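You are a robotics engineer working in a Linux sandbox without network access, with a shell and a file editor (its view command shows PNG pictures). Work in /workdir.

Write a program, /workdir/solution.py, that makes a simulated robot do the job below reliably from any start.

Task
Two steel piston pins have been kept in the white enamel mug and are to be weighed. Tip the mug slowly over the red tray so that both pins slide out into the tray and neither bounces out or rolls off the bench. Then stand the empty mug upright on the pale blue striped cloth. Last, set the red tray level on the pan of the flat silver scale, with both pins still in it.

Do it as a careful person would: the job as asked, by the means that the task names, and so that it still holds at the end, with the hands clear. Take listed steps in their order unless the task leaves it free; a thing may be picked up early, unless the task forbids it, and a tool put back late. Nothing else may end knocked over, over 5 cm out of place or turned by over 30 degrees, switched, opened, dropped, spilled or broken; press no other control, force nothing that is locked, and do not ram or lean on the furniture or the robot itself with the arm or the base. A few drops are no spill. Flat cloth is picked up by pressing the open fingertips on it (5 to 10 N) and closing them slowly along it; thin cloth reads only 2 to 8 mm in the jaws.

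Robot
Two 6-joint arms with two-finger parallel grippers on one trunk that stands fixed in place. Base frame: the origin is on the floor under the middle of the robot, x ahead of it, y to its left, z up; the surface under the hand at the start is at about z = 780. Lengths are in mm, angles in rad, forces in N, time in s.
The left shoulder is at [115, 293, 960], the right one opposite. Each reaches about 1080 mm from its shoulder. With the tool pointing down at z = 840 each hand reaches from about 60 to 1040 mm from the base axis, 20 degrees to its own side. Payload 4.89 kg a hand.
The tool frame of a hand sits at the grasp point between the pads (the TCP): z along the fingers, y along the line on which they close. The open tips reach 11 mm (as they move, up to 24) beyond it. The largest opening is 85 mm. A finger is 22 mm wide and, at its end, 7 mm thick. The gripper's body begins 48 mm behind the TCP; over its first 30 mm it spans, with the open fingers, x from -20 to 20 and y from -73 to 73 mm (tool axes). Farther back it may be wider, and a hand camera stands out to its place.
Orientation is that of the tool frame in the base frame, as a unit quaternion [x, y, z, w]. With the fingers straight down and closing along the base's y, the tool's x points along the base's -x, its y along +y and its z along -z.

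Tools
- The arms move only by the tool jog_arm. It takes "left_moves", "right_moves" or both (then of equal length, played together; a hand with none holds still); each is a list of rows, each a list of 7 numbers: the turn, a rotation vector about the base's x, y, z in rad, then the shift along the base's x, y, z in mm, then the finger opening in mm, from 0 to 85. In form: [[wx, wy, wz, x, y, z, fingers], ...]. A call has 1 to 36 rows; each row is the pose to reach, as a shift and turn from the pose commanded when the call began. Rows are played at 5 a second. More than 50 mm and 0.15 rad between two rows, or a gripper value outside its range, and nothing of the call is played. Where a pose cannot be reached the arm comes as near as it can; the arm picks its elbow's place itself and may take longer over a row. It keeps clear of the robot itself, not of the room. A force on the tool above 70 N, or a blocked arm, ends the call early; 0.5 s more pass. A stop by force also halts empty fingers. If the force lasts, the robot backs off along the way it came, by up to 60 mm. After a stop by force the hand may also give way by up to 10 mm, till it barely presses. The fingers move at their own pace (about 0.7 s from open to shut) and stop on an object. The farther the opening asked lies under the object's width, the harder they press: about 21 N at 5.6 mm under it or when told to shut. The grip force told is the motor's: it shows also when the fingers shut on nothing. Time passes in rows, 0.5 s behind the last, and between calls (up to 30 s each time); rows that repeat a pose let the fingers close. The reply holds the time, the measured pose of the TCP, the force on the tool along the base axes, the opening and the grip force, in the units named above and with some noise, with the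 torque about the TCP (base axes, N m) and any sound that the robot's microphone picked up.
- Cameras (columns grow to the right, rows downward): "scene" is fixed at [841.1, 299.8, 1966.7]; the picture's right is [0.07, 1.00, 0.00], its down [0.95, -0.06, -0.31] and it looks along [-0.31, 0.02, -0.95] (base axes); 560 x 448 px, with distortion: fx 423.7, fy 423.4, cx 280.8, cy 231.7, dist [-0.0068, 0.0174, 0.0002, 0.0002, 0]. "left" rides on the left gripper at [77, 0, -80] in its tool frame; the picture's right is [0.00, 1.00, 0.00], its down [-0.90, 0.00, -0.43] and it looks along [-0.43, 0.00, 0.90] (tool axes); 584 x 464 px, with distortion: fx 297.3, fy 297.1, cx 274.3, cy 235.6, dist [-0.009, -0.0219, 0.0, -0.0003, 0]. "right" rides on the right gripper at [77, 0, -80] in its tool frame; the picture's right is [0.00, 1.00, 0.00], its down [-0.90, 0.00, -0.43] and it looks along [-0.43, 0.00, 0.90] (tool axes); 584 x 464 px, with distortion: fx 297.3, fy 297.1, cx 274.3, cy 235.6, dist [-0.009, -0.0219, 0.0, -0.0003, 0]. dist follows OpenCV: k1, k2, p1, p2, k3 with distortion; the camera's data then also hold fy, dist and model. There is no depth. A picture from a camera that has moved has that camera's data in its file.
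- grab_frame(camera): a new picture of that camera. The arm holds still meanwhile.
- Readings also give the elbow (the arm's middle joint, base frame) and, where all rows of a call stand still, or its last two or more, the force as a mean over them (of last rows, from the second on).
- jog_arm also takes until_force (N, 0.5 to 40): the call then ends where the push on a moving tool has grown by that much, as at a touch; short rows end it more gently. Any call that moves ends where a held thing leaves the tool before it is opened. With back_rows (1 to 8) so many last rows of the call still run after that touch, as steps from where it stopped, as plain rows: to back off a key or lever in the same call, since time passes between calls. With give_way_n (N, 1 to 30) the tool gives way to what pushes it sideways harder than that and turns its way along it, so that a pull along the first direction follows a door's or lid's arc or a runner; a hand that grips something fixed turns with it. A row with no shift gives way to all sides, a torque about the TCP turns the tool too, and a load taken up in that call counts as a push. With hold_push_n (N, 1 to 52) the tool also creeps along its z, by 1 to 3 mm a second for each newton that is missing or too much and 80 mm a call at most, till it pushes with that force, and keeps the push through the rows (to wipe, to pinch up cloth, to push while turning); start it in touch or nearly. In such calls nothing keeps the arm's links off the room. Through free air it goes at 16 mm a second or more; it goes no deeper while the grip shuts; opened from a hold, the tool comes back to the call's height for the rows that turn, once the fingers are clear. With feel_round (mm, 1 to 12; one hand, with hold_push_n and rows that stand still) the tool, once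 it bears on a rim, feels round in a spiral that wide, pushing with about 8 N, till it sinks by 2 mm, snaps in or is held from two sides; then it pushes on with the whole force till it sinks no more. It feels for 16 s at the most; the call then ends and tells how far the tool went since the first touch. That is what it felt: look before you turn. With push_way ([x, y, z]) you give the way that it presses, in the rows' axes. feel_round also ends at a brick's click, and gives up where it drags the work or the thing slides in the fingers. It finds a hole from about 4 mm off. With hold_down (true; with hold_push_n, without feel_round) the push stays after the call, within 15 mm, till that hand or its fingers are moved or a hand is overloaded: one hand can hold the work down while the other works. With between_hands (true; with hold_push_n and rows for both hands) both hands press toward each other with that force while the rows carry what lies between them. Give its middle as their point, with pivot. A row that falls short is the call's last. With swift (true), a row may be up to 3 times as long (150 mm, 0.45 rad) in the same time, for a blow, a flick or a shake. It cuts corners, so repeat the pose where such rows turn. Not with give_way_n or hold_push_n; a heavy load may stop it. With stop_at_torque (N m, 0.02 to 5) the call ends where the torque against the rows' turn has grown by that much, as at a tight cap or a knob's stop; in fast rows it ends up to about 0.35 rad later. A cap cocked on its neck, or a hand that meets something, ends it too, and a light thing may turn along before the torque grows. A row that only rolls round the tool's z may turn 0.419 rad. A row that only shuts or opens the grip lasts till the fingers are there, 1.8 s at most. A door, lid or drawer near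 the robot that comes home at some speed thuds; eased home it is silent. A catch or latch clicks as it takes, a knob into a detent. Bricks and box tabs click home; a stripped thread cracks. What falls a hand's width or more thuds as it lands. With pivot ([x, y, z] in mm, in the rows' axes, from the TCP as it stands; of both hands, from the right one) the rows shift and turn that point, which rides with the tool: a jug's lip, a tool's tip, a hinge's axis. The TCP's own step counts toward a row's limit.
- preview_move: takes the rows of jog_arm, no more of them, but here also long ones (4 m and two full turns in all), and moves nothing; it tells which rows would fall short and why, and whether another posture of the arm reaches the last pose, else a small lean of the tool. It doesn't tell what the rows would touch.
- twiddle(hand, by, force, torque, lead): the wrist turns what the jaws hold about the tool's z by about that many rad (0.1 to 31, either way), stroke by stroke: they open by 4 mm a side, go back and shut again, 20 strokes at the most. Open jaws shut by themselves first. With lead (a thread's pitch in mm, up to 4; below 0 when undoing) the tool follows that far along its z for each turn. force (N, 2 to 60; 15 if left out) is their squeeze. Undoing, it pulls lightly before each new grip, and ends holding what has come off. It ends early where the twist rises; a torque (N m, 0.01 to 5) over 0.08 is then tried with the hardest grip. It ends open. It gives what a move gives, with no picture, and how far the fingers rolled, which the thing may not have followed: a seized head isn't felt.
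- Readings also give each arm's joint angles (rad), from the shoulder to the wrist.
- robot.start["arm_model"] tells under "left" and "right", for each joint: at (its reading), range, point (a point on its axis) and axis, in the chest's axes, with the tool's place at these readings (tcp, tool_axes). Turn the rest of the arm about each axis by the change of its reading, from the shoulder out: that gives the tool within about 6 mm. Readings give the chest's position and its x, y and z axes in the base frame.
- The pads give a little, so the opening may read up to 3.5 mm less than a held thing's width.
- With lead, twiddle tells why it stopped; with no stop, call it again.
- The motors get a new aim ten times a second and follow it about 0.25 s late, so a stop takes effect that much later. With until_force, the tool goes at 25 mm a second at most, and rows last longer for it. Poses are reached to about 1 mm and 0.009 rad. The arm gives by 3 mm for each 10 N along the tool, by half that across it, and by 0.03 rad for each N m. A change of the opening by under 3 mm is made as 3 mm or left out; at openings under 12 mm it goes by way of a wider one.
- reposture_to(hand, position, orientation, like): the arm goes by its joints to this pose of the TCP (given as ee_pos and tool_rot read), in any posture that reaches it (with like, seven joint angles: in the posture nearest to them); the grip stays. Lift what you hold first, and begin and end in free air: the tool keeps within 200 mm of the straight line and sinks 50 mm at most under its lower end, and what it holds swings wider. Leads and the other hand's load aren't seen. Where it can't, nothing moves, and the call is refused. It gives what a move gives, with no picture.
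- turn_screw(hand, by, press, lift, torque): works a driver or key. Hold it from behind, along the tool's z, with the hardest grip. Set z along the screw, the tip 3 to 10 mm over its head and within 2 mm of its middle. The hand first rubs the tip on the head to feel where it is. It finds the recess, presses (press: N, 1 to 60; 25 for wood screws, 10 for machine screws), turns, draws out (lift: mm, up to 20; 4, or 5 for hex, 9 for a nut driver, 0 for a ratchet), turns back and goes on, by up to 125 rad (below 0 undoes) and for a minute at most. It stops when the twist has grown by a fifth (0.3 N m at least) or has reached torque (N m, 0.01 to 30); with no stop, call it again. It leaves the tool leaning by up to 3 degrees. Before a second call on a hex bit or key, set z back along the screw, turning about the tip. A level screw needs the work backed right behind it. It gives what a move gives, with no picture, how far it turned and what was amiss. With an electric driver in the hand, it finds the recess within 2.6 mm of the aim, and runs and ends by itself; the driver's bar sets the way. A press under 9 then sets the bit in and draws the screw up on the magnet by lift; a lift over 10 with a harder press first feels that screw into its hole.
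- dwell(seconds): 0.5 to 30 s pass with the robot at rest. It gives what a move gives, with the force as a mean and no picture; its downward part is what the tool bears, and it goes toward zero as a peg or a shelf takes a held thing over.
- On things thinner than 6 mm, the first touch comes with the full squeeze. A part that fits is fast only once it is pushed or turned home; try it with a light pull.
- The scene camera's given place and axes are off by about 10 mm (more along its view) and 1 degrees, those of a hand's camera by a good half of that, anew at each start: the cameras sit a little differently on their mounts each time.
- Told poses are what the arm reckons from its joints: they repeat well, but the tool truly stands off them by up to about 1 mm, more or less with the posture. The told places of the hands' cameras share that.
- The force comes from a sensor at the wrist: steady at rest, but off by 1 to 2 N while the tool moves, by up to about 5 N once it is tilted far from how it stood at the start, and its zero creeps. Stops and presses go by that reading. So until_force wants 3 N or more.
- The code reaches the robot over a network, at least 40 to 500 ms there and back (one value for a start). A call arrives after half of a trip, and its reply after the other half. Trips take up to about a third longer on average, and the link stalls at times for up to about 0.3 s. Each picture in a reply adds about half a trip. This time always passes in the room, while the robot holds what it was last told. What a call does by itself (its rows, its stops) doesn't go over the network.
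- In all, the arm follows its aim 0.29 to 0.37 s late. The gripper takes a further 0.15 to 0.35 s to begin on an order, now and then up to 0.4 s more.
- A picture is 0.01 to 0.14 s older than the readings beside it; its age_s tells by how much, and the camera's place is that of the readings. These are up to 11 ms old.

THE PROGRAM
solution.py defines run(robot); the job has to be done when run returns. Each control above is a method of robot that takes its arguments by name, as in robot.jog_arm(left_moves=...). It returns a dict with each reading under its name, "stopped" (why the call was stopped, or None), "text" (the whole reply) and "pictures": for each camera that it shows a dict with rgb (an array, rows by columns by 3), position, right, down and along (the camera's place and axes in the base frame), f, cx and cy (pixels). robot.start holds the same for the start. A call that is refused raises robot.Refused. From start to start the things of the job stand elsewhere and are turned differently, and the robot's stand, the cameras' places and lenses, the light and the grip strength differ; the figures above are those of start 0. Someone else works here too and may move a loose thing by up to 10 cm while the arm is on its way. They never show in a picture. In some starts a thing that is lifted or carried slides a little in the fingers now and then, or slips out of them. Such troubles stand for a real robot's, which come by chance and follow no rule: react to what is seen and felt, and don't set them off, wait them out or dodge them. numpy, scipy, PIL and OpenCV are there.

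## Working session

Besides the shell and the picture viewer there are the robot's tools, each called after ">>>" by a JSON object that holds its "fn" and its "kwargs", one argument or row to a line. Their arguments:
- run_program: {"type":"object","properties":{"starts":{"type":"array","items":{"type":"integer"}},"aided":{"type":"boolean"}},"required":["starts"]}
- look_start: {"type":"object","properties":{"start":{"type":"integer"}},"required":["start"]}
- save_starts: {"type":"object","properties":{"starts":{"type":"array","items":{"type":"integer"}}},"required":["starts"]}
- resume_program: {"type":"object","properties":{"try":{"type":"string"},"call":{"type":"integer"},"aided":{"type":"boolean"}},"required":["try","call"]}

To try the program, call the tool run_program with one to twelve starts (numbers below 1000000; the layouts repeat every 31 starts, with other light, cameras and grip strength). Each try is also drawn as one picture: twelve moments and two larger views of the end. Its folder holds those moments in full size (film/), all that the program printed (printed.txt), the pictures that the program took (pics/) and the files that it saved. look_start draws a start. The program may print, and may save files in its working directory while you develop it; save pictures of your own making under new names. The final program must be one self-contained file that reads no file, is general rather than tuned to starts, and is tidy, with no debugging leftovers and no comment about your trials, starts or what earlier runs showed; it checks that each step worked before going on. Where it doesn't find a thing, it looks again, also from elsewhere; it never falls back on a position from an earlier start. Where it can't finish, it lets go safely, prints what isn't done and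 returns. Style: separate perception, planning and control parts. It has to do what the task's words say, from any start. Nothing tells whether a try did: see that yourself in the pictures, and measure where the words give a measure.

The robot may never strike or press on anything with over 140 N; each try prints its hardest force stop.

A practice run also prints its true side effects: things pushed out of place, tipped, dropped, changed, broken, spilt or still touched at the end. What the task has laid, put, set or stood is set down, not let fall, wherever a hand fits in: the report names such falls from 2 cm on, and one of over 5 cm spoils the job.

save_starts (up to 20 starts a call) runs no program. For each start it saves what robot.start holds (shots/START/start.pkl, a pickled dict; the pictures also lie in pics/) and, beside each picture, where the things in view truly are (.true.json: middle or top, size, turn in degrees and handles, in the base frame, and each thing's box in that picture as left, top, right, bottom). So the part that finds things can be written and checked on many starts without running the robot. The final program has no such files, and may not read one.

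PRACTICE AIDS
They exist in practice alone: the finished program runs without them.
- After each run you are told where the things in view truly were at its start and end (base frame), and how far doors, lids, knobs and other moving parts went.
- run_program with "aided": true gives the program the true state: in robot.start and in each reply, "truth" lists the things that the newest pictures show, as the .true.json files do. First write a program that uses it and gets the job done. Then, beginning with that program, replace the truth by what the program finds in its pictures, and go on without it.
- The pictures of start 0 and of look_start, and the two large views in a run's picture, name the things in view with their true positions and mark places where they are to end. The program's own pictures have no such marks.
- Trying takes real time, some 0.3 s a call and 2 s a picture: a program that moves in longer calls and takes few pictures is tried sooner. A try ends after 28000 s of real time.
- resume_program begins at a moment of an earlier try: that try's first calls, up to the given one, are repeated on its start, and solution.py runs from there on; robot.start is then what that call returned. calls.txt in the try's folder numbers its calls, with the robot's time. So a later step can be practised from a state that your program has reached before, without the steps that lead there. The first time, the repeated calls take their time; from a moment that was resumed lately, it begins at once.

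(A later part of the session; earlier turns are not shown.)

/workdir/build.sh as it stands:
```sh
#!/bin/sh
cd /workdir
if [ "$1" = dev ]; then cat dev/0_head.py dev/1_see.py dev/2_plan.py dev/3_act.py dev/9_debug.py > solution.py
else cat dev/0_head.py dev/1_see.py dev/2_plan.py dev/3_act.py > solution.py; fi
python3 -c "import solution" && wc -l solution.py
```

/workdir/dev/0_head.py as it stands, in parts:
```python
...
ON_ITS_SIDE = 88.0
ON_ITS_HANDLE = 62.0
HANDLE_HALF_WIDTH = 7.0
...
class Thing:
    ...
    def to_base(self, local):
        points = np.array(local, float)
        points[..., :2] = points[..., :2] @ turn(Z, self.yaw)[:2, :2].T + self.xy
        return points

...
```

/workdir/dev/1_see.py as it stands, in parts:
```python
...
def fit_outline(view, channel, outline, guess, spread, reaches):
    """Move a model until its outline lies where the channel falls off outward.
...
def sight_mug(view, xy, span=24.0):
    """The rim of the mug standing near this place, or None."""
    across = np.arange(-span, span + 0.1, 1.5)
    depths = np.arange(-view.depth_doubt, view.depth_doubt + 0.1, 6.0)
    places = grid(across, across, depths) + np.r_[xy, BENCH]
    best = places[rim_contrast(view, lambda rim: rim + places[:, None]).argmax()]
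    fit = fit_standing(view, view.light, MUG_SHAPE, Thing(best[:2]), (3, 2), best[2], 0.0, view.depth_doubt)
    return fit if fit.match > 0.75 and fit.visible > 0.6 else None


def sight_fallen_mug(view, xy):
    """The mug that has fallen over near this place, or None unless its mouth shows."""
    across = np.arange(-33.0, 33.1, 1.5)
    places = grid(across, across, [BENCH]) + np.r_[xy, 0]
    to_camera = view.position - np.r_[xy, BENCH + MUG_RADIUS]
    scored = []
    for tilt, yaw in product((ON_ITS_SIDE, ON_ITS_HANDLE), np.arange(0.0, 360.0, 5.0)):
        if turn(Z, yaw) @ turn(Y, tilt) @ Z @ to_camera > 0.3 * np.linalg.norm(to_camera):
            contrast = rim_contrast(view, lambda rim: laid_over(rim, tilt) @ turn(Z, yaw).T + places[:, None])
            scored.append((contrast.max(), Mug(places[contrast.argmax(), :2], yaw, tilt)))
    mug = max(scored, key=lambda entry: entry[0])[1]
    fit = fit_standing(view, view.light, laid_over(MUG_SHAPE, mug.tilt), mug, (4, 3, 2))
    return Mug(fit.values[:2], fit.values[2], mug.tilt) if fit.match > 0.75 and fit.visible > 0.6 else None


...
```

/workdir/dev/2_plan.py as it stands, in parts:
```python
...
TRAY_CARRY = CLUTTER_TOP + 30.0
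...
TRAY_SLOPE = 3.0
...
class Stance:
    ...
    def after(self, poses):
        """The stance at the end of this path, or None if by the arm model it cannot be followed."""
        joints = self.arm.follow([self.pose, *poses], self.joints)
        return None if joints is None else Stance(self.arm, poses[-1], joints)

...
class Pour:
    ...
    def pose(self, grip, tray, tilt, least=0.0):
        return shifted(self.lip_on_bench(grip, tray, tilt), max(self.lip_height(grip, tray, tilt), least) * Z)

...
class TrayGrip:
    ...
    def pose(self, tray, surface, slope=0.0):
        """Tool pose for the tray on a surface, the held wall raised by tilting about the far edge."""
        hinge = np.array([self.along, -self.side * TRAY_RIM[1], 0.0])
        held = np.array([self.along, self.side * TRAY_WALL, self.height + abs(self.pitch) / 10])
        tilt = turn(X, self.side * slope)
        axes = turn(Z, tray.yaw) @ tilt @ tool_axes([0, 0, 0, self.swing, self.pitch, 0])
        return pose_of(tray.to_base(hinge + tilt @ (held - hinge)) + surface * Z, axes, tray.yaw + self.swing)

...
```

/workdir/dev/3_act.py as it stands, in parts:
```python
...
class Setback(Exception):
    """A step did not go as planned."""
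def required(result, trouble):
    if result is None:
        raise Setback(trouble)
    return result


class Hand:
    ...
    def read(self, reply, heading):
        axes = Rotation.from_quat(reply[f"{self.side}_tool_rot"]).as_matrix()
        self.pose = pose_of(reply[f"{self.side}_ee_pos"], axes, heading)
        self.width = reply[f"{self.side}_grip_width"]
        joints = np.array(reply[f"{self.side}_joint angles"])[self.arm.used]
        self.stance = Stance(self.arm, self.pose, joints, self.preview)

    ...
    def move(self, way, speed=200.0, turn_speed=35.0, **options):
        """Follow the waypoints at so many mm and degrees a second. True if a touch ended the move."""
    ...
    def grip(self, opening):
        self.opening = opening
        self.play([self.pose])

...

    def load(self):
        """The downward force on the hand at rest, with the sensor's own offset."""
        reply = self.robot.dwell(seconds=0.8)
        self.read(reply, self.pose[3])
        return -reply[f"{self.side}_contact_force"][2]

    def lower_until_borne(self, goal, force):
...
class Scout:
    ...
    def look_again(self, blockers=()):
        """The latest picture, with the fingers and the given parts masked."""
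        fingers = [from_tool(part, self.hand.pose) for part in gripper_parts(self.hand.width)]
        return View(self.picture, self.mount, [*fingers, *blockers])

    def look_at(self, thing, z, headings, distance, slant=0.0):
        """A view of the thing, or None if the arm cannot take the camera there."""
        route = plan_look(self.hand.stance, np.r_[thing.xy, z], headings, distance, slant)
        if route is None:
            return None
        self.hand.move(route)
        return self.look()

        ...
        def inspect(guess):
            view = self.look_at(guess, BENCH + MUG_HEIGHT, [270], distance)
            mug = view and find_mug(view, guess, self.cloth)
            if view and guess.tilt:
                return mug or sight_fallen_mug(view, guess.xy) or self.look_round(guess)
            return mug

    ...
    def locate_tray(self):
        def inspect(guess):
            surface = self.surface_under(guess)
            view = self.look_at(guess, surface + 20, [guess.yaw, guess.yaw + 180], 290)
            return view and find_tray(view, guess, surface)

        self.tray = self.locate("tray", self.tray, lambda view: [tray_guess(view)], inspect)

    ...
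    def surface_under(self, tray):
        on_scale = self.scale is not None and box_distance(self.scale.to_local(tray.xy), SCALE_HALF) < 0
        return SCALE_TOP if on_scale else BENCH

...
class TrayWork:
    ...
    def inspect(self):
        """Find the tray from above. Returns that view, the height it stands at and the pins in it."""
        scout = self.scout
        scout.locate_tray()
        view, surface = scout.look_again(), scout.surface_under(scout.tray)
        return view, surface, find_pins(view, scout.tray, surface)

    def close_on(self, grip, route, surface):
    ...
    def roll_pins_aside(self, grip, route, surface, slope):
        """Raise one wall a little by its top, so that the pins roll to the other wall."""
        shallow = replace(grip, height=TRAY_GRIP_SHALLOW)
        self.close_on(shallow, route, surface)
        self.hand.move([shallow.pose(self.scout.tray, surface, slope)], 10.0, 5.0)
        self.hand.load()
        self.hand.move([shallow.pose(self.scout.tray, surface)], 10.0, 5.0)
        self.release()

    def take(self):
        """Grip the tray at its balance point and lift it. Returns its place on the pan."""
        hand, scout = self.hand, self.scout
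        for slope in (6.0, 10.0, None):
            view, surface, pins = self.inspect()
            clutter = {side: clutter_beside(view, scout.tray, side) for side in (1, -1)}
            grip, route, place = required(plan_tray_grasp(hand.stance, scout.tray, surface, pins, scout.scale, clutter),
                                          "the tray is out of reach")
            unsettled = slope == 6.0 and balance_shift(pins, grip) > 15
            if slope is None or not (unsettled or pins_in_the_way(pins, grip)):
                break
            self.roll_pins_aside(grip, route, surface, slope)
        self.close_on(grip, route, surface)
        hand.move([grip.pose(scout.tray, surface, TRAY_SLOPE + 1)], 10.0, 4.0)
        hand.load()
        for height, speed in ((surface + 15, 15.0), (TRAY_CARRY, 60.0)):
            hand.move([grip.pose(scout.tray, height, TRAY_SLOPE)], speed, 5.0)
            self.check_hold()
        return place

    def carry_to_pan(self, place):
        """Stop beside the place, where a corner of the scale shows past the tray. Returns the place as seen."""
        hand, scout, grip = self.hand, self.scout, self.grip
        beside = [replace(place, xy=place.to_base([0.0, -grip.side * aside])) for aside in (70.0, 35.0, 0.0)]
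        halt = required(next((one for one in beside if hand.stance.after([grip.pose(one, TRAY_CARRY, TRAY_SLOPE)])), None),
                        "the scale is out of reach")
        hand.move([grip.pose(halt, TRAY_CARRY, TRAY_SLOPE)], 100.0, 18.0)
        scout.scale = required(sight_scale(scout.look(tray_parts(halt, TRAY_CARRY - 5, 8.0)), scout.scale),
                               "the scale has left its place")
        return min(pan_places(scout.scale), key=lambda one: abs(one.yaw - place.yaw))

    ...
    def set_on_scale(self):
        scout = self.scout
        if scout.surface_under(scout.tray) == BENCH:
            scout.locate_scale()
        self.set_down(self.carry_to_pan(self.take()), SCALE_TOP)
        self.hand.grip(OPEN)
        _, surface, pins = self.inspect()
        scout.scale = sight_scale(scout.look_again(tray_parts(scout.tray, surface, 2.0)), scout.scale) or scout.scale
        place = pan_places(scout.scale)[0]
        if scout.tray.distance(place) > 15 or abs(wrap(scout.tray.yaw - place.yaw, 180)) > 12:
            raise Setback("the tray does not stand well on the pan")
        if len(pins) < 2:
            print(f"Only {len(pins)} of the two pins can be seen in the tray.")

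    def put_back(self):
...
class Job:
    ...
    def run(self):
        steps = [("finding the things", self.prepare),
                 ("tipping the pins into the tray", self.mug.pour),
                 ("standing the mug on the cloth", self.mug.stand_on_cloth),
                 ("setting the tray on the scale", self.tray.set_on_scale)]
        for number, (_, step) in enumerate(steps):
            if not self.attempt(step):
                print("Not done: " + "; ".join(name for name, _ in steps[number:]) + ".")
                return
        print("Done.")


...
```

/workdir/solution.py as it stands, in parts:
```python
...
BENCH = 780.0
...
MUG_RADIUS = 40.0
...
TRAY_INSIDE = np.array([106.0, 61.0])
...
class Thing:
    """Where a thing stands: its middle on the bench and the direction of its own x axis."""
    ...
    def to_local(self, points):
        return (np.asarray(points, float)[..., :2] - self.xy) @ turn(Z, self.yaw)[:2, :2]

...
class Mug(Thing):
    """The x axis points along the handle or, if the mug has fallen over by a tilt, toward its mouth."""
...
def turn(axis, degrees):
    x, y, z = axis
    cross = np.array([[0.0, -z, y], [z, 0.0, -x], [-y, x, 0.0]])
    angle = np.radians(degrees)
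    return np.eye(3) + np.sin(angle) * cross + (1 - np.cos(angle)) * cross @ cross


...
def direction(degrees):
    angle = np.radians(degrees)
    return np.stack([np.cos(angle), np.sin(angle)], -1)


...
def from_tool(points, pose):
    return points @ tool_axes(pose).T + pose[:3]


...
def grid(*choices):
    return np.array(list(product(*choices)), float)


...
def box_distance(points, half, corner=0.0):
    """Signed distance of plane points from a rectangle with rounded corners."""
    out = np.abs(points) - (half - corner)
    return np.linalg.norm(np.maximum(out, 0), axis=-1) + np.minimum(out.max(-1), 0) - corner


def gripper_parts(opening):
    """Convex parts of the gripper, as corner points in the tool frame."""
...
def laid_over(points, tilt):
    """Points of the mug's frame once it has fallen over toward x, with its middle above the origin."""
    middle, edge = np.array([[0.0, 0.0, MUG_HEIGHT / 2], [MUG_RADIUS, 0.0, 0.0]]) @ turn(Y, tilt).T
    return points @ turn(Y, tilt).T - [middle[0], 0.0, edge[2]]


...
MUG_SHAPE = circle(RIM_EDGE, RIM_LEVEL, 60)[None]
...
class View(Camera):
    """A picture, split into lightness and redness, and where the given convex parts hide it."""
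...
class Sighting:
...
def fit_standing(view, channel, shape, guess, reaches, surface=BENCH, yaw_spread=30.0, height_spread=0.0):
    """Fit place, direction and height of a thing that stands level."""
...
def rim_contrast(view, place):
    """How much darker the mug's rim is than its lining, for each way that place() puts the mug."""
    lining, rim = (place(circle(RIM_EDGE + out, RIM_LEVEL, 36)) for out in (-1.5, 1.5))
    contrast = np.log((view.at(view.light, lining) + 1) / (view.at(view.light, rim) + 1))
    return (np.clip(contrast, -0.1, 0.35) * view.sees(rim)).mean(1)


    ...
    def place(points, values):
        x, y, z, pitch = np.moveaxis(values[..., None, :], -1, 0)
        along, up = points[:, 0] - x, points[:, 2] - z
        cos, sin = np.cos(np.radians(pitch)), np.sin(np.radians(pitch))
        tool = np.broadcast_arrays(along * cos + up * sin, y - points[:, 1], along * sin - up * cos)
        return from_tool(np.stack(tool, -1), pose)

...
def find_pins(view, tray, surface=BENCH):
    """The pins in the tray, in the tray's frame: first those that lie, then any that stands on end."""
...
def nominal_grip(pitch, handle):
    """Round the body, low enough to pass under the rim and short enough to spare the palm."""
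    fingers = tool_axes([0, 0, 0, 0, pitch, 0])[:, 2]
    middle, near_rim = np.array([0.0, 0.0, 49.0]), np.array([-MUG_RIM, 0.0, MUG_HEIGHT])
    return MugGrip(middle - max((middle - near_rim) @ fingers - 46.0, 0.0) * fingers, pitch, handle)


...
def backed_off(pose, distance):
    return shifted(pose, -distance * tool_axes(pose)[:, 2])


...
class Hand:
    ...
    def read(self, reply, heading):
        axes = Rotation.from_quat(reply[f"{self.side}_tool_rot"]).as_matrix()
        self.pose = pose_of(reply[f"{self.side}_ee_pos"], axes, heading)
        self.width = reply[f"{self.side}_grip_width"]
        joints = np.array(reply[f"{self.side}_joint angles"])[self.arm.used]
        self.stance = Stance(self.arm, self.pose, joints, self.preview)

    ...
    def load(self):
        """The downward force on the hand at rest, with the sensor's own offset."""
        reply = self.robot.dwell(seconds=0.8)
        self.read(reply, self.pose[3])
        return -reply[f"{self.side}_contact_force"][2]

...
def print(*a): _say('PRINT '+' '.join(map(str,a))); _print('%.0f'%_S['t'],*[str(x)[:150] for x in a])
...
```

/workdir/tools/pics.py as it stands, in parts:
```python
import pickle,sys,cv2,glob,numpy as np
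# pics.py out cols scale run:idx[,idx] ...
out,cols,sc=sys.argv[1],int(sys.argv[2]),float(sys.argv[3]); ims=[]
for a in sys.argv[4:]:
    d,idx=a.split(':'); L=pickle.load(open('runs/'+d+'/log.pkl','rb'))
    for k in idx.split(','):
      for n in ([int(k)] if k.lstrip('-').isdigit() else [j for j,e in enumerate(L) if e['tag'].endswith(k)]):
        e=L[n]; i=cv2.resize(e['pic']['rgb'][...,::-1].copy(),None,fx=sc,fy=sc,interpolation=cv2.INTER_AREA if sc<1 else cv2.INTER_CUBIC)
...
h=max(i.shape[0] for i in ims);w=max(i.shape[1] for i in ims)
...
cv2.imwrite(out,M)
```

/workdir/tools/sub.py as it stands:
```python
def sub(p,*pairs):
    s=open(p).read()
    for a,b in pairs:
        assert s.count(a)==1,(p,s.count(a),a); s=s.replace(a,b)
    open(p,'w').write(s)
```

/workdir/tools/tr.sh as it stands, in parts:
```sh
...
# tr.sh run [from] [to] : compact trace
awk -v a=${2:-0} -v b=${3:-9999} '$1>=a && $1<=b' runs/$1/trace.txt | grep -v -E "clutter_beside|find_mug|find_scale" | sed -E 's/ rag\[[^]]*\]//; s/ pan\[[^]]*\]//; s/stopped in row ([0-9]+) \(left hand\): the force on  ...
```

View /workdir/view/a.png

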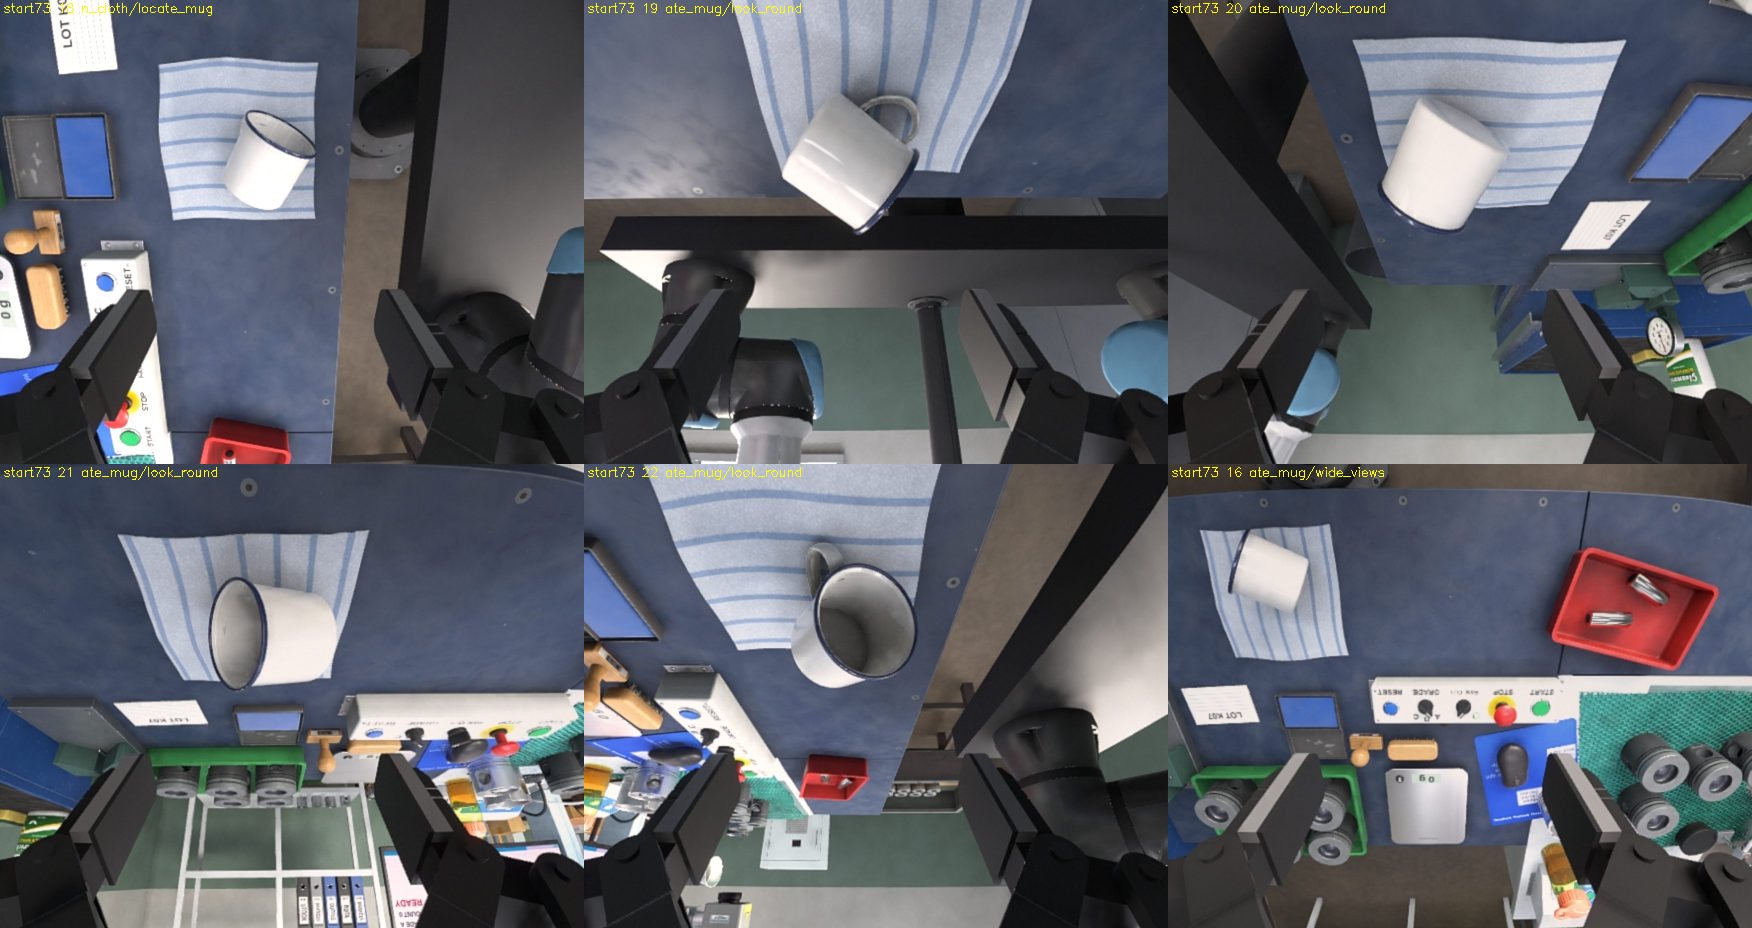

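```bash
cd /workdir && cat tools/load.py && cat > /tmp/t1.py <<'E'
import sys; sys.path.insert(0,'/workdir'); sys.path.insert(0,'/workdir/tools')
import pickle, numpy as np, cv2
import solution as S
from solution import *
def view_of(e):
    fingers=[from_tool(p,e['pose']) for p in gripper_parts(e['opening'])]
    return View(e['pic'],e['mount'],fingers)
L=pickle.load(open('runs/024_start73/log.pkl','rb'))
xy=np.array([371.,163.])
for i in (18,19,20,21,22):
    view=view_of(L[i])
    across = np.arange(-33.0, 33.1, 1.5)
    places = grid(across, across, [BENCH]) + np.r_[xy, 0]
    to_camera = view.position - np.r_[xy, BENCH + MUG_RADIUS]
    scored=[]
    for tilt, yaw in product((88,62,67), np.arange(0.0, 360.0, 5.0)):
        if turn(Z, yaw) @ turn(Y, tilt) @ Z @ to_camera > 0.3 * np.linalg.norm(to_camera):
            c = rim_contrast(view, lambda rim: laid_over(rim, tilt) @ turn(Z, yaw).T + places[:, None])
            scored.append((c.max(), Mug(places[c.argmax(), :2], yaw, tilt)))
    for t in (88,62,67):
        c,mug=max([s for s in scored if s[1].tilt==t],key=lambda e:e[0])
        fit = fit_standing(view, view.light, laid_over(MUG_SHAPE, mug.tilt), mug, (4, 3, 2))
        print(i,t,round(c,3),mug.xy,mug.yaw,fit.values.round(1),round(fit.match,2),fit.visible)
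L=pickle.load(open('runs/025_start94/log.pkl','rb'))
for i,e in enumerate(L[:11]):
    if 'reach_for_standing' in e['tag']:
        view=view_of(e); xy=np.array([391.3,390.3])
        across = np.arange(-24, 24.1, 1.5)
        places = grid(across, across, [0]) + np.r_[xy, BENCH]
        c=rim_contrast(view, lambda rim: rim + places[:, None]); best = places[c.argmax()]
        fit = fit_standing(view, view.light, MUG_SHAPE, Thing(best[:2]), (3, 2), best[2], 0.0, 0)
        print(i,c.max(),best,fit.values,fit.match,fit.visible)
E
python3 /tmp/t1.py; python3 tools/pics.py view/a.png 3 1.0 025_start94:5,6,9
```

```text
import pickle,glob,json,sys,time
from scipy.optimize import least_squares
exec(open('dev/0_head.py').read()+open('dev/1_see.py').read()+open('dev/2_plan.py').read())
np.set_printoptions(precision=1,suppress=True,linewidth=220)
def blockers(e):
    if e['cam']=='scene' or e.get('pose') is None: return []
    return [from_tool(p,e['pose']) for p in gripper_parts(e['opening'])]
def shots():
    for s in range(20):
        st=pickle.load(open(f'shots/{s}/start.pkl','rb')); k={}
        for f in glob.glob(f'shots/{s}/pics/*.true.json'):
            d=json.load(open(f)); d=d if isinstance(d,list) else d['things']
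            for t in d: k[t['name']]=t
        for cam in ('scene','left'):
            pose=None if cam=='scene' else np.r_[st['left_ee_pos'],180,0,0]
            yield dict(run='s%d'%s,tag='start',cam=cam,pic=st['pictures'][cam],known=k,pose=pose,opening=85)
def logs(pat='runs/008*'):
    for d in sorted(x[:-8] for x in glob.glob(pat+'/log.pkl')):
        for e in pickle.load(open(d+'/log.pkl','rb')):
            e['run']=d.split('_start')[-1]; yield e
def true_mug(e):
    t=e['known']['enamel mug']; return Thing(np.array(t['centre'][:2])-15.3*direction(t['yaw']),t['yaw'])
def true_tray(e):
    t=e['known'].get('red reject tray'); return t and Thing(np.array(t['centre'][:2]),t['yaw'])Traceback (most recent call last):
  File "/tmp/t1.py", line 21, in <module>
    c,mug=max([s for s in scored if s[1].tilt==t],key=lambda e:e[0])
          ~~~^^^^^^^^^^^^^^^^^^^^^^^^^^^^^^^^^^^^^^^^^^^^^^^^^^^^^^^
ValueError: max() iterable argument is empty
```

View /workdir/view/a.png

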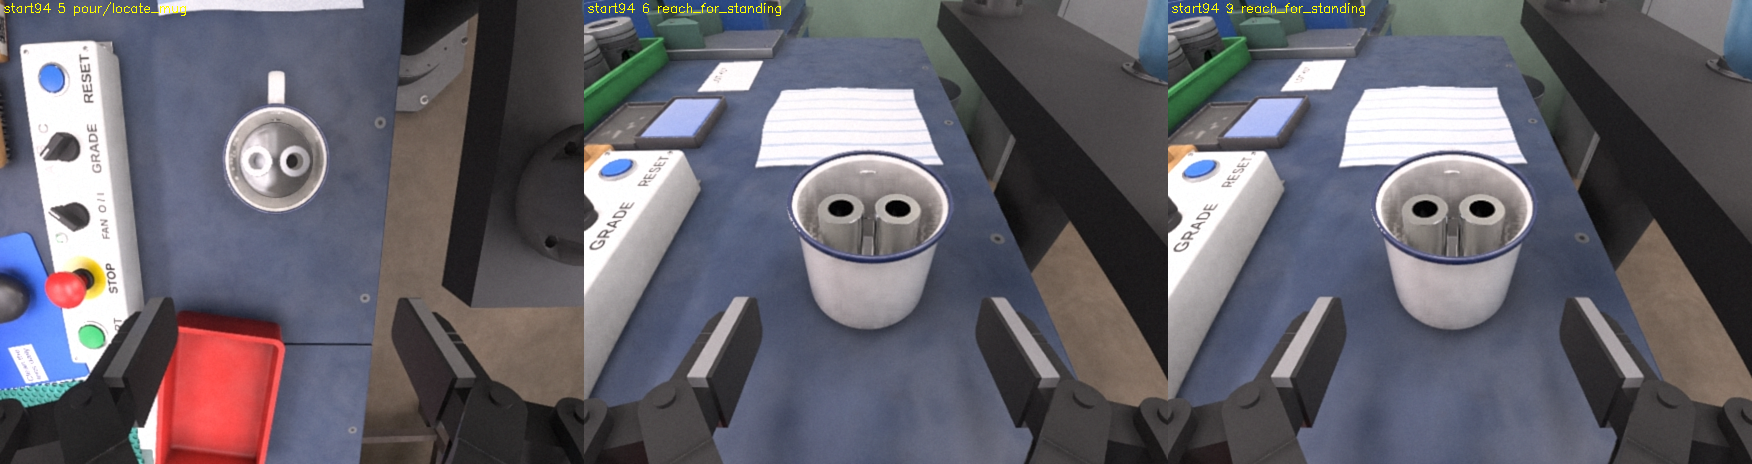

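```bash
cd /workdir && sed -i 's/        c,mug=max(\[s for s in scored if s\[1\].tilt==t\],key=lambda e:e\[0\])/        cand=[s for s in scored if s[1].tilt==t]\n        if not cand: continue\n        c,mug=max(cand,key=lambda e:e[0])/' /tmp/t1.py && python3 /tmp/t1.py
```

```text
0 18 62 0.152 [375.5 169. ] 240.0 [376.3 169.2 237.2 780. ] 0.53 1.0
0 18 67 0.231 [377. 166.] 240.0 [376.5 166.2 239.8 780. ] 0.73 1.0
0 19 88 0.113 [368. 130.] 340.0 [367.7 126.8 348.6 780. ] 0.38 1.0
0 19 62 0.166 [371. 181.] 330.0 [371.4 181.5 326.4 780. ] 0.3 1.0
0 19 67 0.16 [360.5 169. ] 355.0 [361.7 170.8 351.5 780. ] 0.27 1.0
0 20 88 0.121 [377. 139.] 135.0 [376.5 141.6 137.9 780. ] 0.37 1.0
0 20 62 0.174 [366.5 145. ] 75.0 [363.6 147.9  73.5 780. ] 0.43 1.0
0 20 67 0.169 [372.5 139. ] 90.0 [370.7 139.7  88.  780. ] 0.4 1.0
0 21 88 0.135 [404. 172.] 145.0 [403.7 174.9 148.4 780. ] 0.35 1.0
0 21 62 0.199 [374. 169.] 235.0 [373.9 169.1 235.  780. ] 0.53 1.0
0 21 67 0.255 [377. 166.] 240.0 [375.3 166.4 242.4 780. ] 0.88 1.0
0 22 88 0.149 [372.5 176.5] 245.0 [372.6 175.4 241.6 780. ] 0.32 1.0
0 22 62 0.225 [378.5 161.5] 235.0 [378.2 162.5 238.  780. ] 0.73 1.0
0 22 67 0.27 [377.  164.5] 240.0 [377.2 165.4 239.8 780. ] 0.92 1.0
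0 6 0.34182897 [391.3 390.3 780. ] [ 3.91446837e+02  3.90041540e+02 -1.57203028e-10  7.80000001e+02] 0.75 1.0
0 9 0.33942896 [391.3 390.3 780. ] [ 3.91219961e+02  3.90161179e+02 -2.46594491e-11  7.80000001e+02] 0.75 1.0
```

```bash
cd /workdir && cat > /tmp/t2.py <<'E'
import sys; sys.path.insert(0,'/workdir')
import pickle, glob, numpy as np, cv2
from solution import *
import builtins; print=builtins.print
def view_of(e):
    fingers=[from_tool(p,e['pose']) for p in gripper_parts(e['opening'])]
    return View(e['pic'],e['mount'],fingers)
def raw(view,xy):
    across = np.arange(-24, 24.1, 1.5)
    places = grid(across, across, [0]) + np.r_[xy, BENCH]
    c=rim_contrast(view, lambda rim: rim + places[:, None]); best = places[c.argmax()]
    fit = fit_standing(view, view.light, MUG_SHAPE, Thing(best[:2]), (3, 2), best[2], 0.0, 0)
    return c.max(),fit
rows=[];neg=[]
rng=np.random.default_rng(0)
for d in sorted(glob.glob('runs/0[12]*/log.pkl')):
    try: L=pickle.load(open(d,'rb'))
    except Exception as ex: continue
    for i,e in enumerate(L):
        if e['cam']!='left' or e.get('mount') is None: continue
        p=e['pose']
        if ('reach_for_standing' in e['tag'] or e['tag'].endswith('take')) and abs(p[4]-62)<9 and e['opening']>83:
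            g=nominal_grip(round(p[4]),0)
            q=backed_off(p,-80); xy=q[:2]+5*direction(p[3])
            if q[2]>840 : continue
            v=view_of(e); c,f=raw(v,xy); rows.append((f.match,c,d[5:16],i))
            for k in range(3):
                off=direction(rng.uniform(0,360))*rng.uniform(45,100)
                c,f=raw(v,xy+off); neg.append((f.match*(f.visible>.6),c))
rows.sort(); print(len(rows))
for r in rows[:15]: print(np.round(r[:2],3),r[2:])
print(np.percentile([r[1] for r in rows],[0,5,50]))
neg=np.array(neg); print('neg',neg[np.argsort(-neg[:,0])[:10]].round(2), neg[:,1].max())
E
python3 /tmp/t2.py
```

```text
96
[0.233 0.055] ('018_start47', 18)
[0.6   0.311] ('018_start41', 30)
[0.75 0.34] ('025_start94', 6)
[0.75 0.35] ('021_start65', 18)
[0.767 0.333] ('011_start5/', 6)
[0.783 0.314] ('021_start62', 6)
[0.783 0.328] ('025_start78', 6)
[0.783 0.342] ('018_start49', 6)
[0.783 0.345] ('017_start35', 6)
[0.783 0.346] ('017_start38', 6)
[0.783 0.35 ] ('018_start47', 6)
[0.783 0.35 ] ('018_start42', 6)
[0.783 0.35 ] ('025_start93', 6)
[0.8   0.326] ('014_start3/', 6)
[0.8   0.336] ('018_start50', 6)
[0.05549047 0.3192708  0.34580366]
neg [[0.5  0.1 ]
 [0.5  0.1 ]
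 [0.48 0.1 ]
 [0.47 0.1 ]
 [0.45 0.08]
 [0.45 0.08]
 [0.45 0.1 ]
 [0.45 0.1 ]
 [0.43 0.11]
 [0.42 0.1 ]] 0.169737309217453
```

```bash
cd /workdir && cat > /tmp/e1.py <<'E'
exec(open('tools/sub.py').read())
sub('dev/0_head.py',("ON_ITS_HANDLE = 62.0","ON_ITS_HANDLE = 65.0"))
sub('dev/1_see.py',
("    return fit if fit.match > 0.75 and fit.visible > 0.6 else None\n\n\ndef sight_fallen_mug",
 "    return fit if fit.match > 0.65 and fit.visible > 0.6 else None\n\n\ndef sight_fallen_mug"),
('''    """The mug that has fallen over near this place, or None unless its mouth shows."""
''','''    """The mug that has fallen over near this place, or None unless its mouth shows."""
    def outline(values):
        return Thing(values[:2], values[2]).to_base(laid_over(MUG_SHAPE, values[3])) + BENCH * Z

'''),
('''    fit = fit_standing(view, view.light, laid_over(MUG_SHAPE, mug.tilt), mug, (4, 3, 2))
    return Mug(fit.values[:2], fit.values[2], mug.tilt) if fit.match > 0.75 and fit.visible > 0.6 else None
''','''    fit = fit_outline(view, view.light, outline, np.r_[mug.xy, mug.yaw, mug.tilt], np.array([50, 50, 30, 3]), (4, 3, 2))
    return Mug(fit.values[:2], *fit.values[2:]) if fit.match > 0.75 and fit.visible > 0.6 else None
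'''))
E
python3 /tmp/e1.py && ./build.sh dev && cat > /tmp/t3.py <<'E'
import sys; sys.path.insert(0,'/workdir')
import pickle, glob, numpy as np, cv2
from solution import *
import builtins; print=builtins.print
from multiprocessing import Pool
def view_of(e):
    fingers=[from_tool(p,e['pose']) for p in gripper_parts(e['opening'])]
    return View(e['pic'],e['mount'],fingers)
def one(a):
    d,i=a; e=pickle.load(open(d,'rb'))[i]
    t=e['known']['enamel mug']; c=np.array(t['centre'][:2],float)
    m=sight_fallen_mug(view_of(e),c+[6,-8]); u=sight_mug(view_of(e),c,120.)
    return d[5:16],i,e['tag'][-18:],t['centre'],t.get('tilt'),m and (m.xy.round(),round(m.yaw),round(m.tilt,1)), u and ('UPRIGHT',u.values[:2].round(),round(u.match,2))
jobs=[]
for d in sorted(glob.glob('runs/02[0-4]*/log.pkl')):
    L=pickle.load(open(d,'rb')); n=0
    for i,e in enumerate(L):
        t=e['known'].get('enamel mug') if e.get('known') else None
        if e['cam']=='left' and t and t.get('tilt',0)>40 and e['opening']>83 and any(x['name']=='enamel mug' for x in e['truth']) and 'wide' not in e['tag'] and 'close_on' not in e['tag']:
            n+=1
            if n<=6: jobs.append((d,i))
print(len(jobs))
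with Pool(4) as p:
    for r in p.imap(one,jobs): print(*r)
E
nproc; timeout 550 python3 /tmp/t3.py
```

```text
1717 solution.py
2
59
021_start62 16 ook_for_fallen_mug [380.0, 265.0, 815.0] 88 None None
021_start62 17 ook_for_fallen_mug [380.0, 265.0, 815.0] 88 (array([389., 279.]), 328, np.float64(88.1)) None
021_start62 18 ook_for_fallen_mug [380.0, 265.0, 815.0] 88 None None
021_start62 19 ook_for_fallen_mug [380.0, 265.0, 815.0] 88 (array([387., 279.]), 330, np.float64(88.4)) None
021_start62 21 locate_mug/inspect [380.0, 265.0, 815.0] 88 None None
021_start62 22 ook_for_fallen_mug [380.0, 265.0, 815.0] 88 (array([387., 277.]), 329, np.float64(88.3)) None
021_start64 15 locate_mug/inspect [309.0, 405.0, 815.0] 88 (array([310., 417.]), 342, np.float64(88.6)) None
021_start64 16 ook_for_fallen_mug [309.0, 405.0, 815.0] 88 None None
021_start64 17 ook_for_fallen_mug [309.0, 405.0, 815.0] 88 None None
021_start64 18 ook_for_fallen_mug [309.0, 405.0, 815.0] 88 None None
021_start64 19 ook_for_fallen_mug [309.0, 405.0, 815.0] 88 None None
021_start64 21 locate_mug/inspect [309.0, 405.0, 815.0] 88 None None
022_start67 15 n_cloth/locate_mug [393.0, 415.0, 822.0] 62 (array([401., 414.]), 238, np.float64(64.0)) None
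022_start67 17 n_cloth/locate_mug [393.0, 415.0, 822.0] 62 (array([401., 414.]), 237, np.float64(63.7)) None
022_start67 18 ate_mug/look_round [393.0, 415.0, 822.0] 62 None None
022_start67 19 ate_mug/look_round [393.0, 415.0, 822.0] 62 (array([401., 415.]), 238, np.float64(64.1)) None
022_start67 20 ate_mug/look_round [393.0, 415.0, 822.0] 62 (array([402., 415.]), 237, np.float64(64.1)) None
022_start67 21 n_cloth/locate_mug [393.0, 415.0, 822.0] 62 None None
022_start68 15 n_cloth/locate_mug [355.0, 145.0, 815.0] 88 None None
022_start68 17 n_cloth/locate_mug [355.0, 145.0, 815.0] 88 None None
022_start68 18 ate_mug/look_round [355.0, 145.0, 815.0] 88 None None
022_start68 19 ate_mug/look_round [355.0, 145.0, 815.0] 88 None None
022_start68 20 ate_mug/look_round [355.0, 145.0, 815.0] 88 None None
022_start68 21 ate_mug/look_round [355.0, 145.0, 815.0] 88 (array([344., 149.]), 249, np.float64(88.6)) None
022_start69 15 n_cloth/locate_mug [341.0, 433.0, 815.0] 88 None None
022_start69 17 n_cloth/locate_mug [341.0, 433.0, 815.0] 88 None None
022_start69 18 ate_mug/look_round [341.0, 433.0, 815.0] 88 None None
022_start69 19 ate_mug/look_round [341.0, 433.0, 815.0] 88 None None
022_start69 20 ate_mug/look_round [341.0, 433.0, 815.0] 88 None None
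022_start69 21 n_cloth/locate_mug [341.0, 433.0, 815.0] 88 None None
022_start70 15 n_cloth/locate_mug [323.0, 349.0, 822.0] 62 (array([330., 354.]), 278, np.float64(63.9)) None
022_start70 17 n_cloth/locate_mug [323.0, 349.0, 822.0] 62 (array([330., 354.]), 278, np.float64(63.9)) None
022_start70 18 ate_mug/look_round [323.0, 349.0, 822.0] 62 None None
022_start70 19 ate_mug/look_round [323.0, 349.0, 822.0] 62 (array([330., 354.]), 279, np.float64(63.8)) None
022_start70 20 ate_mug/look_round [323.0, 349.0, 822.0] 62 (array([330., 355.]), 279, np.float64(64.0)) None
022_start70 21 n_cloth/locate_mug [323.0, 349.0, 822.0] 62 None None
024_start70 15 n_cloth/locate_mug [321.0, 346.0, 815.0] 88 None None
024_start70 17 n_cloth/locate_mug [321.0, 346.0, 815.0] 88 None None
024_start70 18 n_cloth/locate_mug [321.0, 346.0, 815.0] 88 None None
024_start70 19 ate_mug/look_round [321.0, 346.0, 815.0] 88 None None
024_start70 20 ate_mug/look_round [321.0, 346.0, 815.0] 88 None None
024_start70 21 ate_mug/look_round [321.0, 346.0, 815.0] 88 (array([334., 345.]), 269, np.float64(88.5)) None
024_start72 15 n_cloth/locate_mug [329.0, 457.0, 815.0] 88 None None
024_start72 17 n_cloth/locate_mug [329.0, 457.0, 815.0] 88 None None
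024_start72 18 ate_mug/look_round [329.0, 457.0, 815.0] 88 None None
024_start72 19 ate_mug/look_round [329.0, 457.0, 815.0] 88 (array([338., 464.]), 129, np.float64(88.8)) None
024_start72 20 e/reach_for_fallen [329.0, 457.0, 815.0] 88 (array([338., 465.]), 128, np.float64(88.9)) None
024_start73 15 n_cloth/locate_mug [383.0, 157.0, 821.0] 67 (array([376., 166.]), 241, np.float64(68.9)) None
024_start73 17 n_cloth/locate_mug [383.0, 157.0, 821.0] 67 (array([376., 166.]), 241, np.float64(68.9)) None
024_start73 18 n_cloth/locate_mug [383.0, 157.0, 821.0] 67 (array([376., 166.]), 240, np.float64(68.2)) None
024_start73 19 ate_mug/look_round [383.0, 157.0, 821.0] 67 None None
024_start73 20 ate_mug/look_round [383.0, 157.0, 821.0] 67 None None
024_start73 21 ate_mug/look_round [383.0, 157.0, 821.0] 67 (array([377., 166.]), 242, np.float64(68.5)) None
024_start74 15 n_cloth/locate_mug [332.0, 59.0, 815.0] 88 None None
024_start74 17 n_cloth/locate_mug [332.0, 59.0, 815.0] 88 None None
024_start74 18 n_cloth/locate_mug [332.0, 59.0, 815.0] 88 None None
024_start74 19 ate_mug/look_round [332.0, 59.0, 815.0] 88 None None
024_start74 20 ate_mug/look_round [332.0, 59.0, 815.0] 88 (array([344.,  66.]), 124, np.float64(89.2)) None
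024_start74 21 e/reach_for_fallen [332.0, 59.0, 815.0] 88 (array([344.,  67.]), 124, np.float64(88.0)) None
```

```bash
cd /workdir && for d in runs/01[0-9]* runs/025*; do [ -f $d/trace.txt ] && grep -H -E "left the tool|PRINT Setback" $d/trace.txt | grep -v "PRINT Setback: stopped" | sed -E 's#runs/##; s#/trace.txt:##; s/stopped in row/row/; s/\(left hand\): the held thing left the tool; the commanded pose is now the measured one/LEFT/' | cut -c1-150; done; ls -d runs/01[0-9]* runs/025* | wc -l
```

```text
010_start0 145.2 PRINT Setback: the fingers met something on their way down the tray's wall.
010_start0 169.3 PRINT Setback: the fingers met something on their way down the tray's wall.
010_start0 194.2 PRINT Setback: the fingers met something on their way down the tray's wall.
010_start0 219.0 PRINT Setback: the fingers met something on their way down the tray's wall.
010_start0 244.8 PRINT Setback: the fingers met something on their way down the tray's wall.
010_start6 138.9 PRINT Setback: the fingers met something on their way down the tray's wall.
010_start6 163.1 PRINT Setback: the fingers met something on their way down the tray's wall.
010_start6 187.4 PRINT Setback: the fingers met something on their way down the tray's wall.
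010_start6 211.3 PRINT Setback: the fingers met something on their way down the tray's wall.
010_start6 235.2 PRINT Setback: the fingers met something on their way down the tray's wall.
011_start15  46.9 PRINT Setback: the fingers met something on their way round the mug.
011_start15  72.9 PRINT Setback: the fingers met something on their way round the mug.
011_start15  98.8 PRINT Setback: the fingers met something on their way round the mug.
011_start15 223.4 #107 STOP set_on_scale/take row 5 LEFT w0.0 z883.3
014_start12 151.7 #68 STOP set_on_scale/take/roll_pins_aside row 8 LEFT w0.0 z850.8
014_start18  47.6 PRINT Setback: the fingers met something on their way round the mug.
014_start18 121.9 #52 STOP stand_on_cloth row 29 LEFT w0.0 z969.3
014_start18 153.6 #71 STOP stand_on_cloth/take/close_on row 5 LEFT w21.2 z894.9
014_start2 251.8 #110 STOP set_on_scale/carry_to_pan row 5 LEFT w0.0 z939.1
017_start18 100.0 #40 STOP stand_on_cloth row 6 LEFT w0.0 z930.0
017_start18 137.3 #62 STOP stand_on_cloth/set_down row 6 LEFT w44.1 z940.3
017_start32 132.7 #65 STOP set_on_scale/take row 6 LEFT w0.0 z901.8
017_start37 182.7 #82 STOP set_on_scale/take row 4 LEFT w0.0 z877.8
018_start41 104.5 #41 STOP stand_on_cloth row 6 LEFT w35.5 z937.2
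018_start41 190.5 PRINT Setback: the mug has left its place.
018_start41 204.5 PRINT Setback: the mug was not found.
018_start41 213.2 PRINT Setback: the mug was not found.
018_start41 222.3 PRINT Setback: the mug was not found.
018_start41 231.2 PRINT Setback: the mug was not found.
018_start44  78.1 PRINT Setback: the hand fell short of its aim.
018_start45 194.8 PRINT Setback: the tray has slid in the fingers.
018_start47  98.0 #40 STOP stand_on_cloth row 5 LEFT w40.7 z930.2
018_start47 118.4 PRINT Setback: the mug has left its place.
025_start78 208.2 PRINT Setback: the tray has slid in the fingers.
025_start79 180.3 #98 STOP set_on_scale/take row 7 LEFT w0.0 z906.4
025_start79 213.8 PRINT Setback: the tray has slid in the fingers.
025_start93 120.8 #56 STOP stand_on_cloth/set_down row 9 LEFT w55.9 z930.4
025_start93 190.5 #91 STOP stand_on_cloth row 10 LEFT w43.2 z930.0
025_start93 216.7 PRINT Setback: the mug has left its place.
025_start94  50.0 PRINT Setback: the mug has left its place.
025_start95 188.4 #96 STOP set_on_scale/take row 9 LEFT w0.0 z933.0
60
```

```bash
cd /workdir && grep -h "find_pins" runs/01[4-9]*/trace.txt runs/025*/trace.txt | awk -F'->' '{n=gsub(/\(-?[0-9]+,/,"",$2); c[n]++} END {for (k in c) print k, c[k]}'; grep "find_pins" runs/01[4-9]*/trace.txt runs/025*/trace.txt | grep END | cut -c1-140; ./build.sh >/dev/null; awk 'length>120 {print FILENAME": "FNR": "length}' solution.py; python3 -m pyflakes solution.py 2>&1 | head; python3 - <<'E'
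import re,ast
src=open('/workdir/solution.py').read()
t=ast.parse(src)
names=set()
for n in ast.walk(t):
    if isinstance(n,(ast.FunctionDef,ast.ClassDef)): names.add(n.name)
for n in t.body:
    if isinstance(n,ast.Assign):
        for x in ast.walk(n.targets[0]):
            if isinstance(x,ast.Name): names.add(x.id)
for k in sorted(names):
    if len(re.findall(r'\b'+k+r'\b',src))<2: print('unused',k)
E
grep -n '#' solution.py
```

```text
2 112
solution.py: 1543: 123
python3.13: No module named pyflakes
15:# ======================================================================================
16:# The things and their sizes
17:# ======================================================================================
214:# ======================================================================================
215:# Perception
216:# ======================================================================================
220:RIM_FACES_CAMERA = 45.0  # grip pitch; a rim leaning as far to either side of it looks the same
668:# ======================================================================================
669:# Planning
670:# ======================================================================================
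1070:# ======================================================================================
1071:# Control
1072:# ======================================================================================
```

```bash
cd /workdir && grep -l "END" runs/*/trace.txt; cat > /tmp/t4.py <<'E'
import sys; sys.path.insert(0,'/workdir')
import pickle, glob, numpy as np, cv2
from solution import *
n=0
for d in sorted(glob.glob('runs/*/log.pkl')):
    try: L=pickle.load(open(d,'rb'))
    except Exception as ex: continue
    for i,e in enumerate(L):
        tr=e.get('truth') or []
        t=[x for x in tr if 'red reject' in x['name']]; pins=[x for x in tr if 'piston pin' in x['name']]
        if not t or not pins or e['cam']!='left' or e.get('pose') is None: continue
        T=Thing(np.array(t[0]['centre'][:2],float),t[0]['yaw']); base=t[0]['centre'][2]-22
        ins=[p for p in pins if box_distance(T.to_local(np.array(p['centre'][:2],float)),TRAY_INSIDE)<0 and p['centre'][2]-base<50]
        if len(ins)==2 and max(p['centre'][2]-base for p in ins)>21 and abs(e['pose'][4]-12)<6 and t[0].get('tilt',0)<3 and e['pose'][2]>950:
            v=View(e['pic'],e.get('mount'),[from_tool(p,e['pose']) for p in gripper_parts(e['opening'])])
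            print(d[5:17],i,e['tag'][-20:],[(p['centre'][2]-base,T.to_local(np.array(p['centre'][:2],float)).round()) for p in ins],find_pins(v,T,base))
E
./build.sh dev >/dev/null; timeout 550 python3 /tmp/t4.py
```

```text
0 013_start8/l 18 _on_cloth/locate_mug [(37.0, array([33.,  9.])), (17.0, array([-40.,  30.]))] [Pin(xy=array([-35.5,  30.5]), yaw=0.0, on_end=False)]
0 013_start8/l 19 n_scale/locate_scale [(37.0, array([33.,  9.])), (17.0, array([-40.,  30.]))] []
0 013_start8/l 20 /locate_tray/inspect [(37.0, array([33.,  9.])), (17.0, array([-40.,  30.]))] [Pin(xy=array([-40. ,  30.5]), yaw=6.0, on_end=False), Pin(xy=array([35., 17.]), yaw=54.0, on_end=True)]
0 013_start8/l 23 /locate_tray/inspect [(37.0, array([33., 11.])), (17.0, array([-42.,  46.]))] [Pin(xy=array([-38.5,  45.5]), yaw=6.0, on_end=False), Pin(xy=array([33.5, 14. ]), yaw=84.0, on_end=True)]
```

```bash
cd /workdir && cat > /tmp/e2.py <<'E'
exec(open('tools/sub.py').read())
sub('dev/3_act.py',
('''        """Find the tray from above. Returns that view, the height it stands at and the pins in it."""
        scout = self.scout
        scout.locate_tray()
        view, surface = scout.look_again(), scout.surface_under(scout.tray)
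        return view, surface, find_pins(view, scout.tray, surface)
''','''        """Find the tray and both pins in it. Returns the view of them, the height it stands at and the pins."""
        scout = self.scout
        scout.locate_tray()
        tray, surface = scout.tray, scout.surface_under(scout.tray)
        aslant = (scout.look_at(tray, surface + 20, [tray.yaw + end], 290, 15.0) for end in (0, 180))
        for view in filter(None, chain([scout.look_again()], aslant)):
            pins = find_pins(view, tray, surface)
            if len(pins) == 2:
                return view, surface, pins
        raise Setback("the two pins are not both to be seen in the tray")
'''),
('''        _, surface, pins = self.inspect()
''','''        _, surface, _ = self.inspect()
'''),
('''        if len(pins) < 2:
            print(f"Only {len(pins)} of the two pins can be seen in the tray.")
''',''),
('''("setting the tray on the scale", self''','''("setting the tray with both pins on the scale", self'''),
('''        beside = [replace(place, xy=place.to_base([0.0, -grip.side * aside])) for aside in (70.0, 35.0, 0.0)]
        halt = required(next((one for one in beside if hand.stance.after([grip.pose(one, TRAY_CARRY, TRAY_SLOPE)])), None),
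                        "the scale is out of reach")
''','''        halt = required(plan_halt(hand.stance, grip, place), "the scale is out of reach")
'''),
('''    def load(self):
        """The downward force on the hand at rest, with the sensor's own offset."""
        reply = self.robot.dwell(seconds=0.8)
        self.read(reply, self.pose[3])
        return -reply[f"{self.side}_contact_force"][2]
''','''    def settle(self):
        """Let the hand and what it holds come to rest."""
        self.read(self.robot.dwell(seconds=0.8), self.pose[3])

    def load(self):
        """The downward force on the hand at rest, with the sensor's own offset."""
        self.settle()
        return -self.force[2]
'''),
('''        self.width = reply[f"{self.side}_grip_width"]
''','''        self.width = reply[f"{self.side}_grip_width"]
        self.force = reply[f"{self.side}_contact_force"]
'''),
('''        self.hand.load()
        self.hand.move([shallow''','''        self.hand.settle()
        self.hand.move([shallow'''),
('''        hand.load()
        for height, speed''','''        hand.settle()
        for height, speed'''),
('''                hand.load()
                for holder''','''                hand.settle()
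                for holder'''),
('''        """Grip the tray at its balance point and lift it. Returns its place on the pan."""''',
 '''        """Grip the tray at its balance point, slope it to lay the pins against a wall, and lift it.

        Returns its place on the pan.
        """'''),
)
open('dev/2_plan.py','a').write('''

def plan_halt(stance, grip, place):
    """Where the carried tray can stop beside its place, so that a corner of the scale shows past it."""
    beside = (replace(place, xy=place.to_base([0.0, -grip.side * aside])) for aside in (70.0, 35.0, 0.0))
    return next((halt for halt in beside if stance.after([grip.pose(halt, TRAY_CARRY, TRAY_SLOPE)])), None)
''')
sub('dev/3_act.py',('''        """Stop beside the place, where a corner of the scale shows past the tray. Returns the place as seen."""''',
'''        """Carry the tray beside its place and sight the scale once more. Returns the place as seen."""'''))
E
python3 /tmp/e2.py && ./build.sh && awk 'length>120 {print FILENAME": "FNR": "length}' solution.py; ./build.sh dev
```

```text
1665 solution.py
1731 solution.py
```

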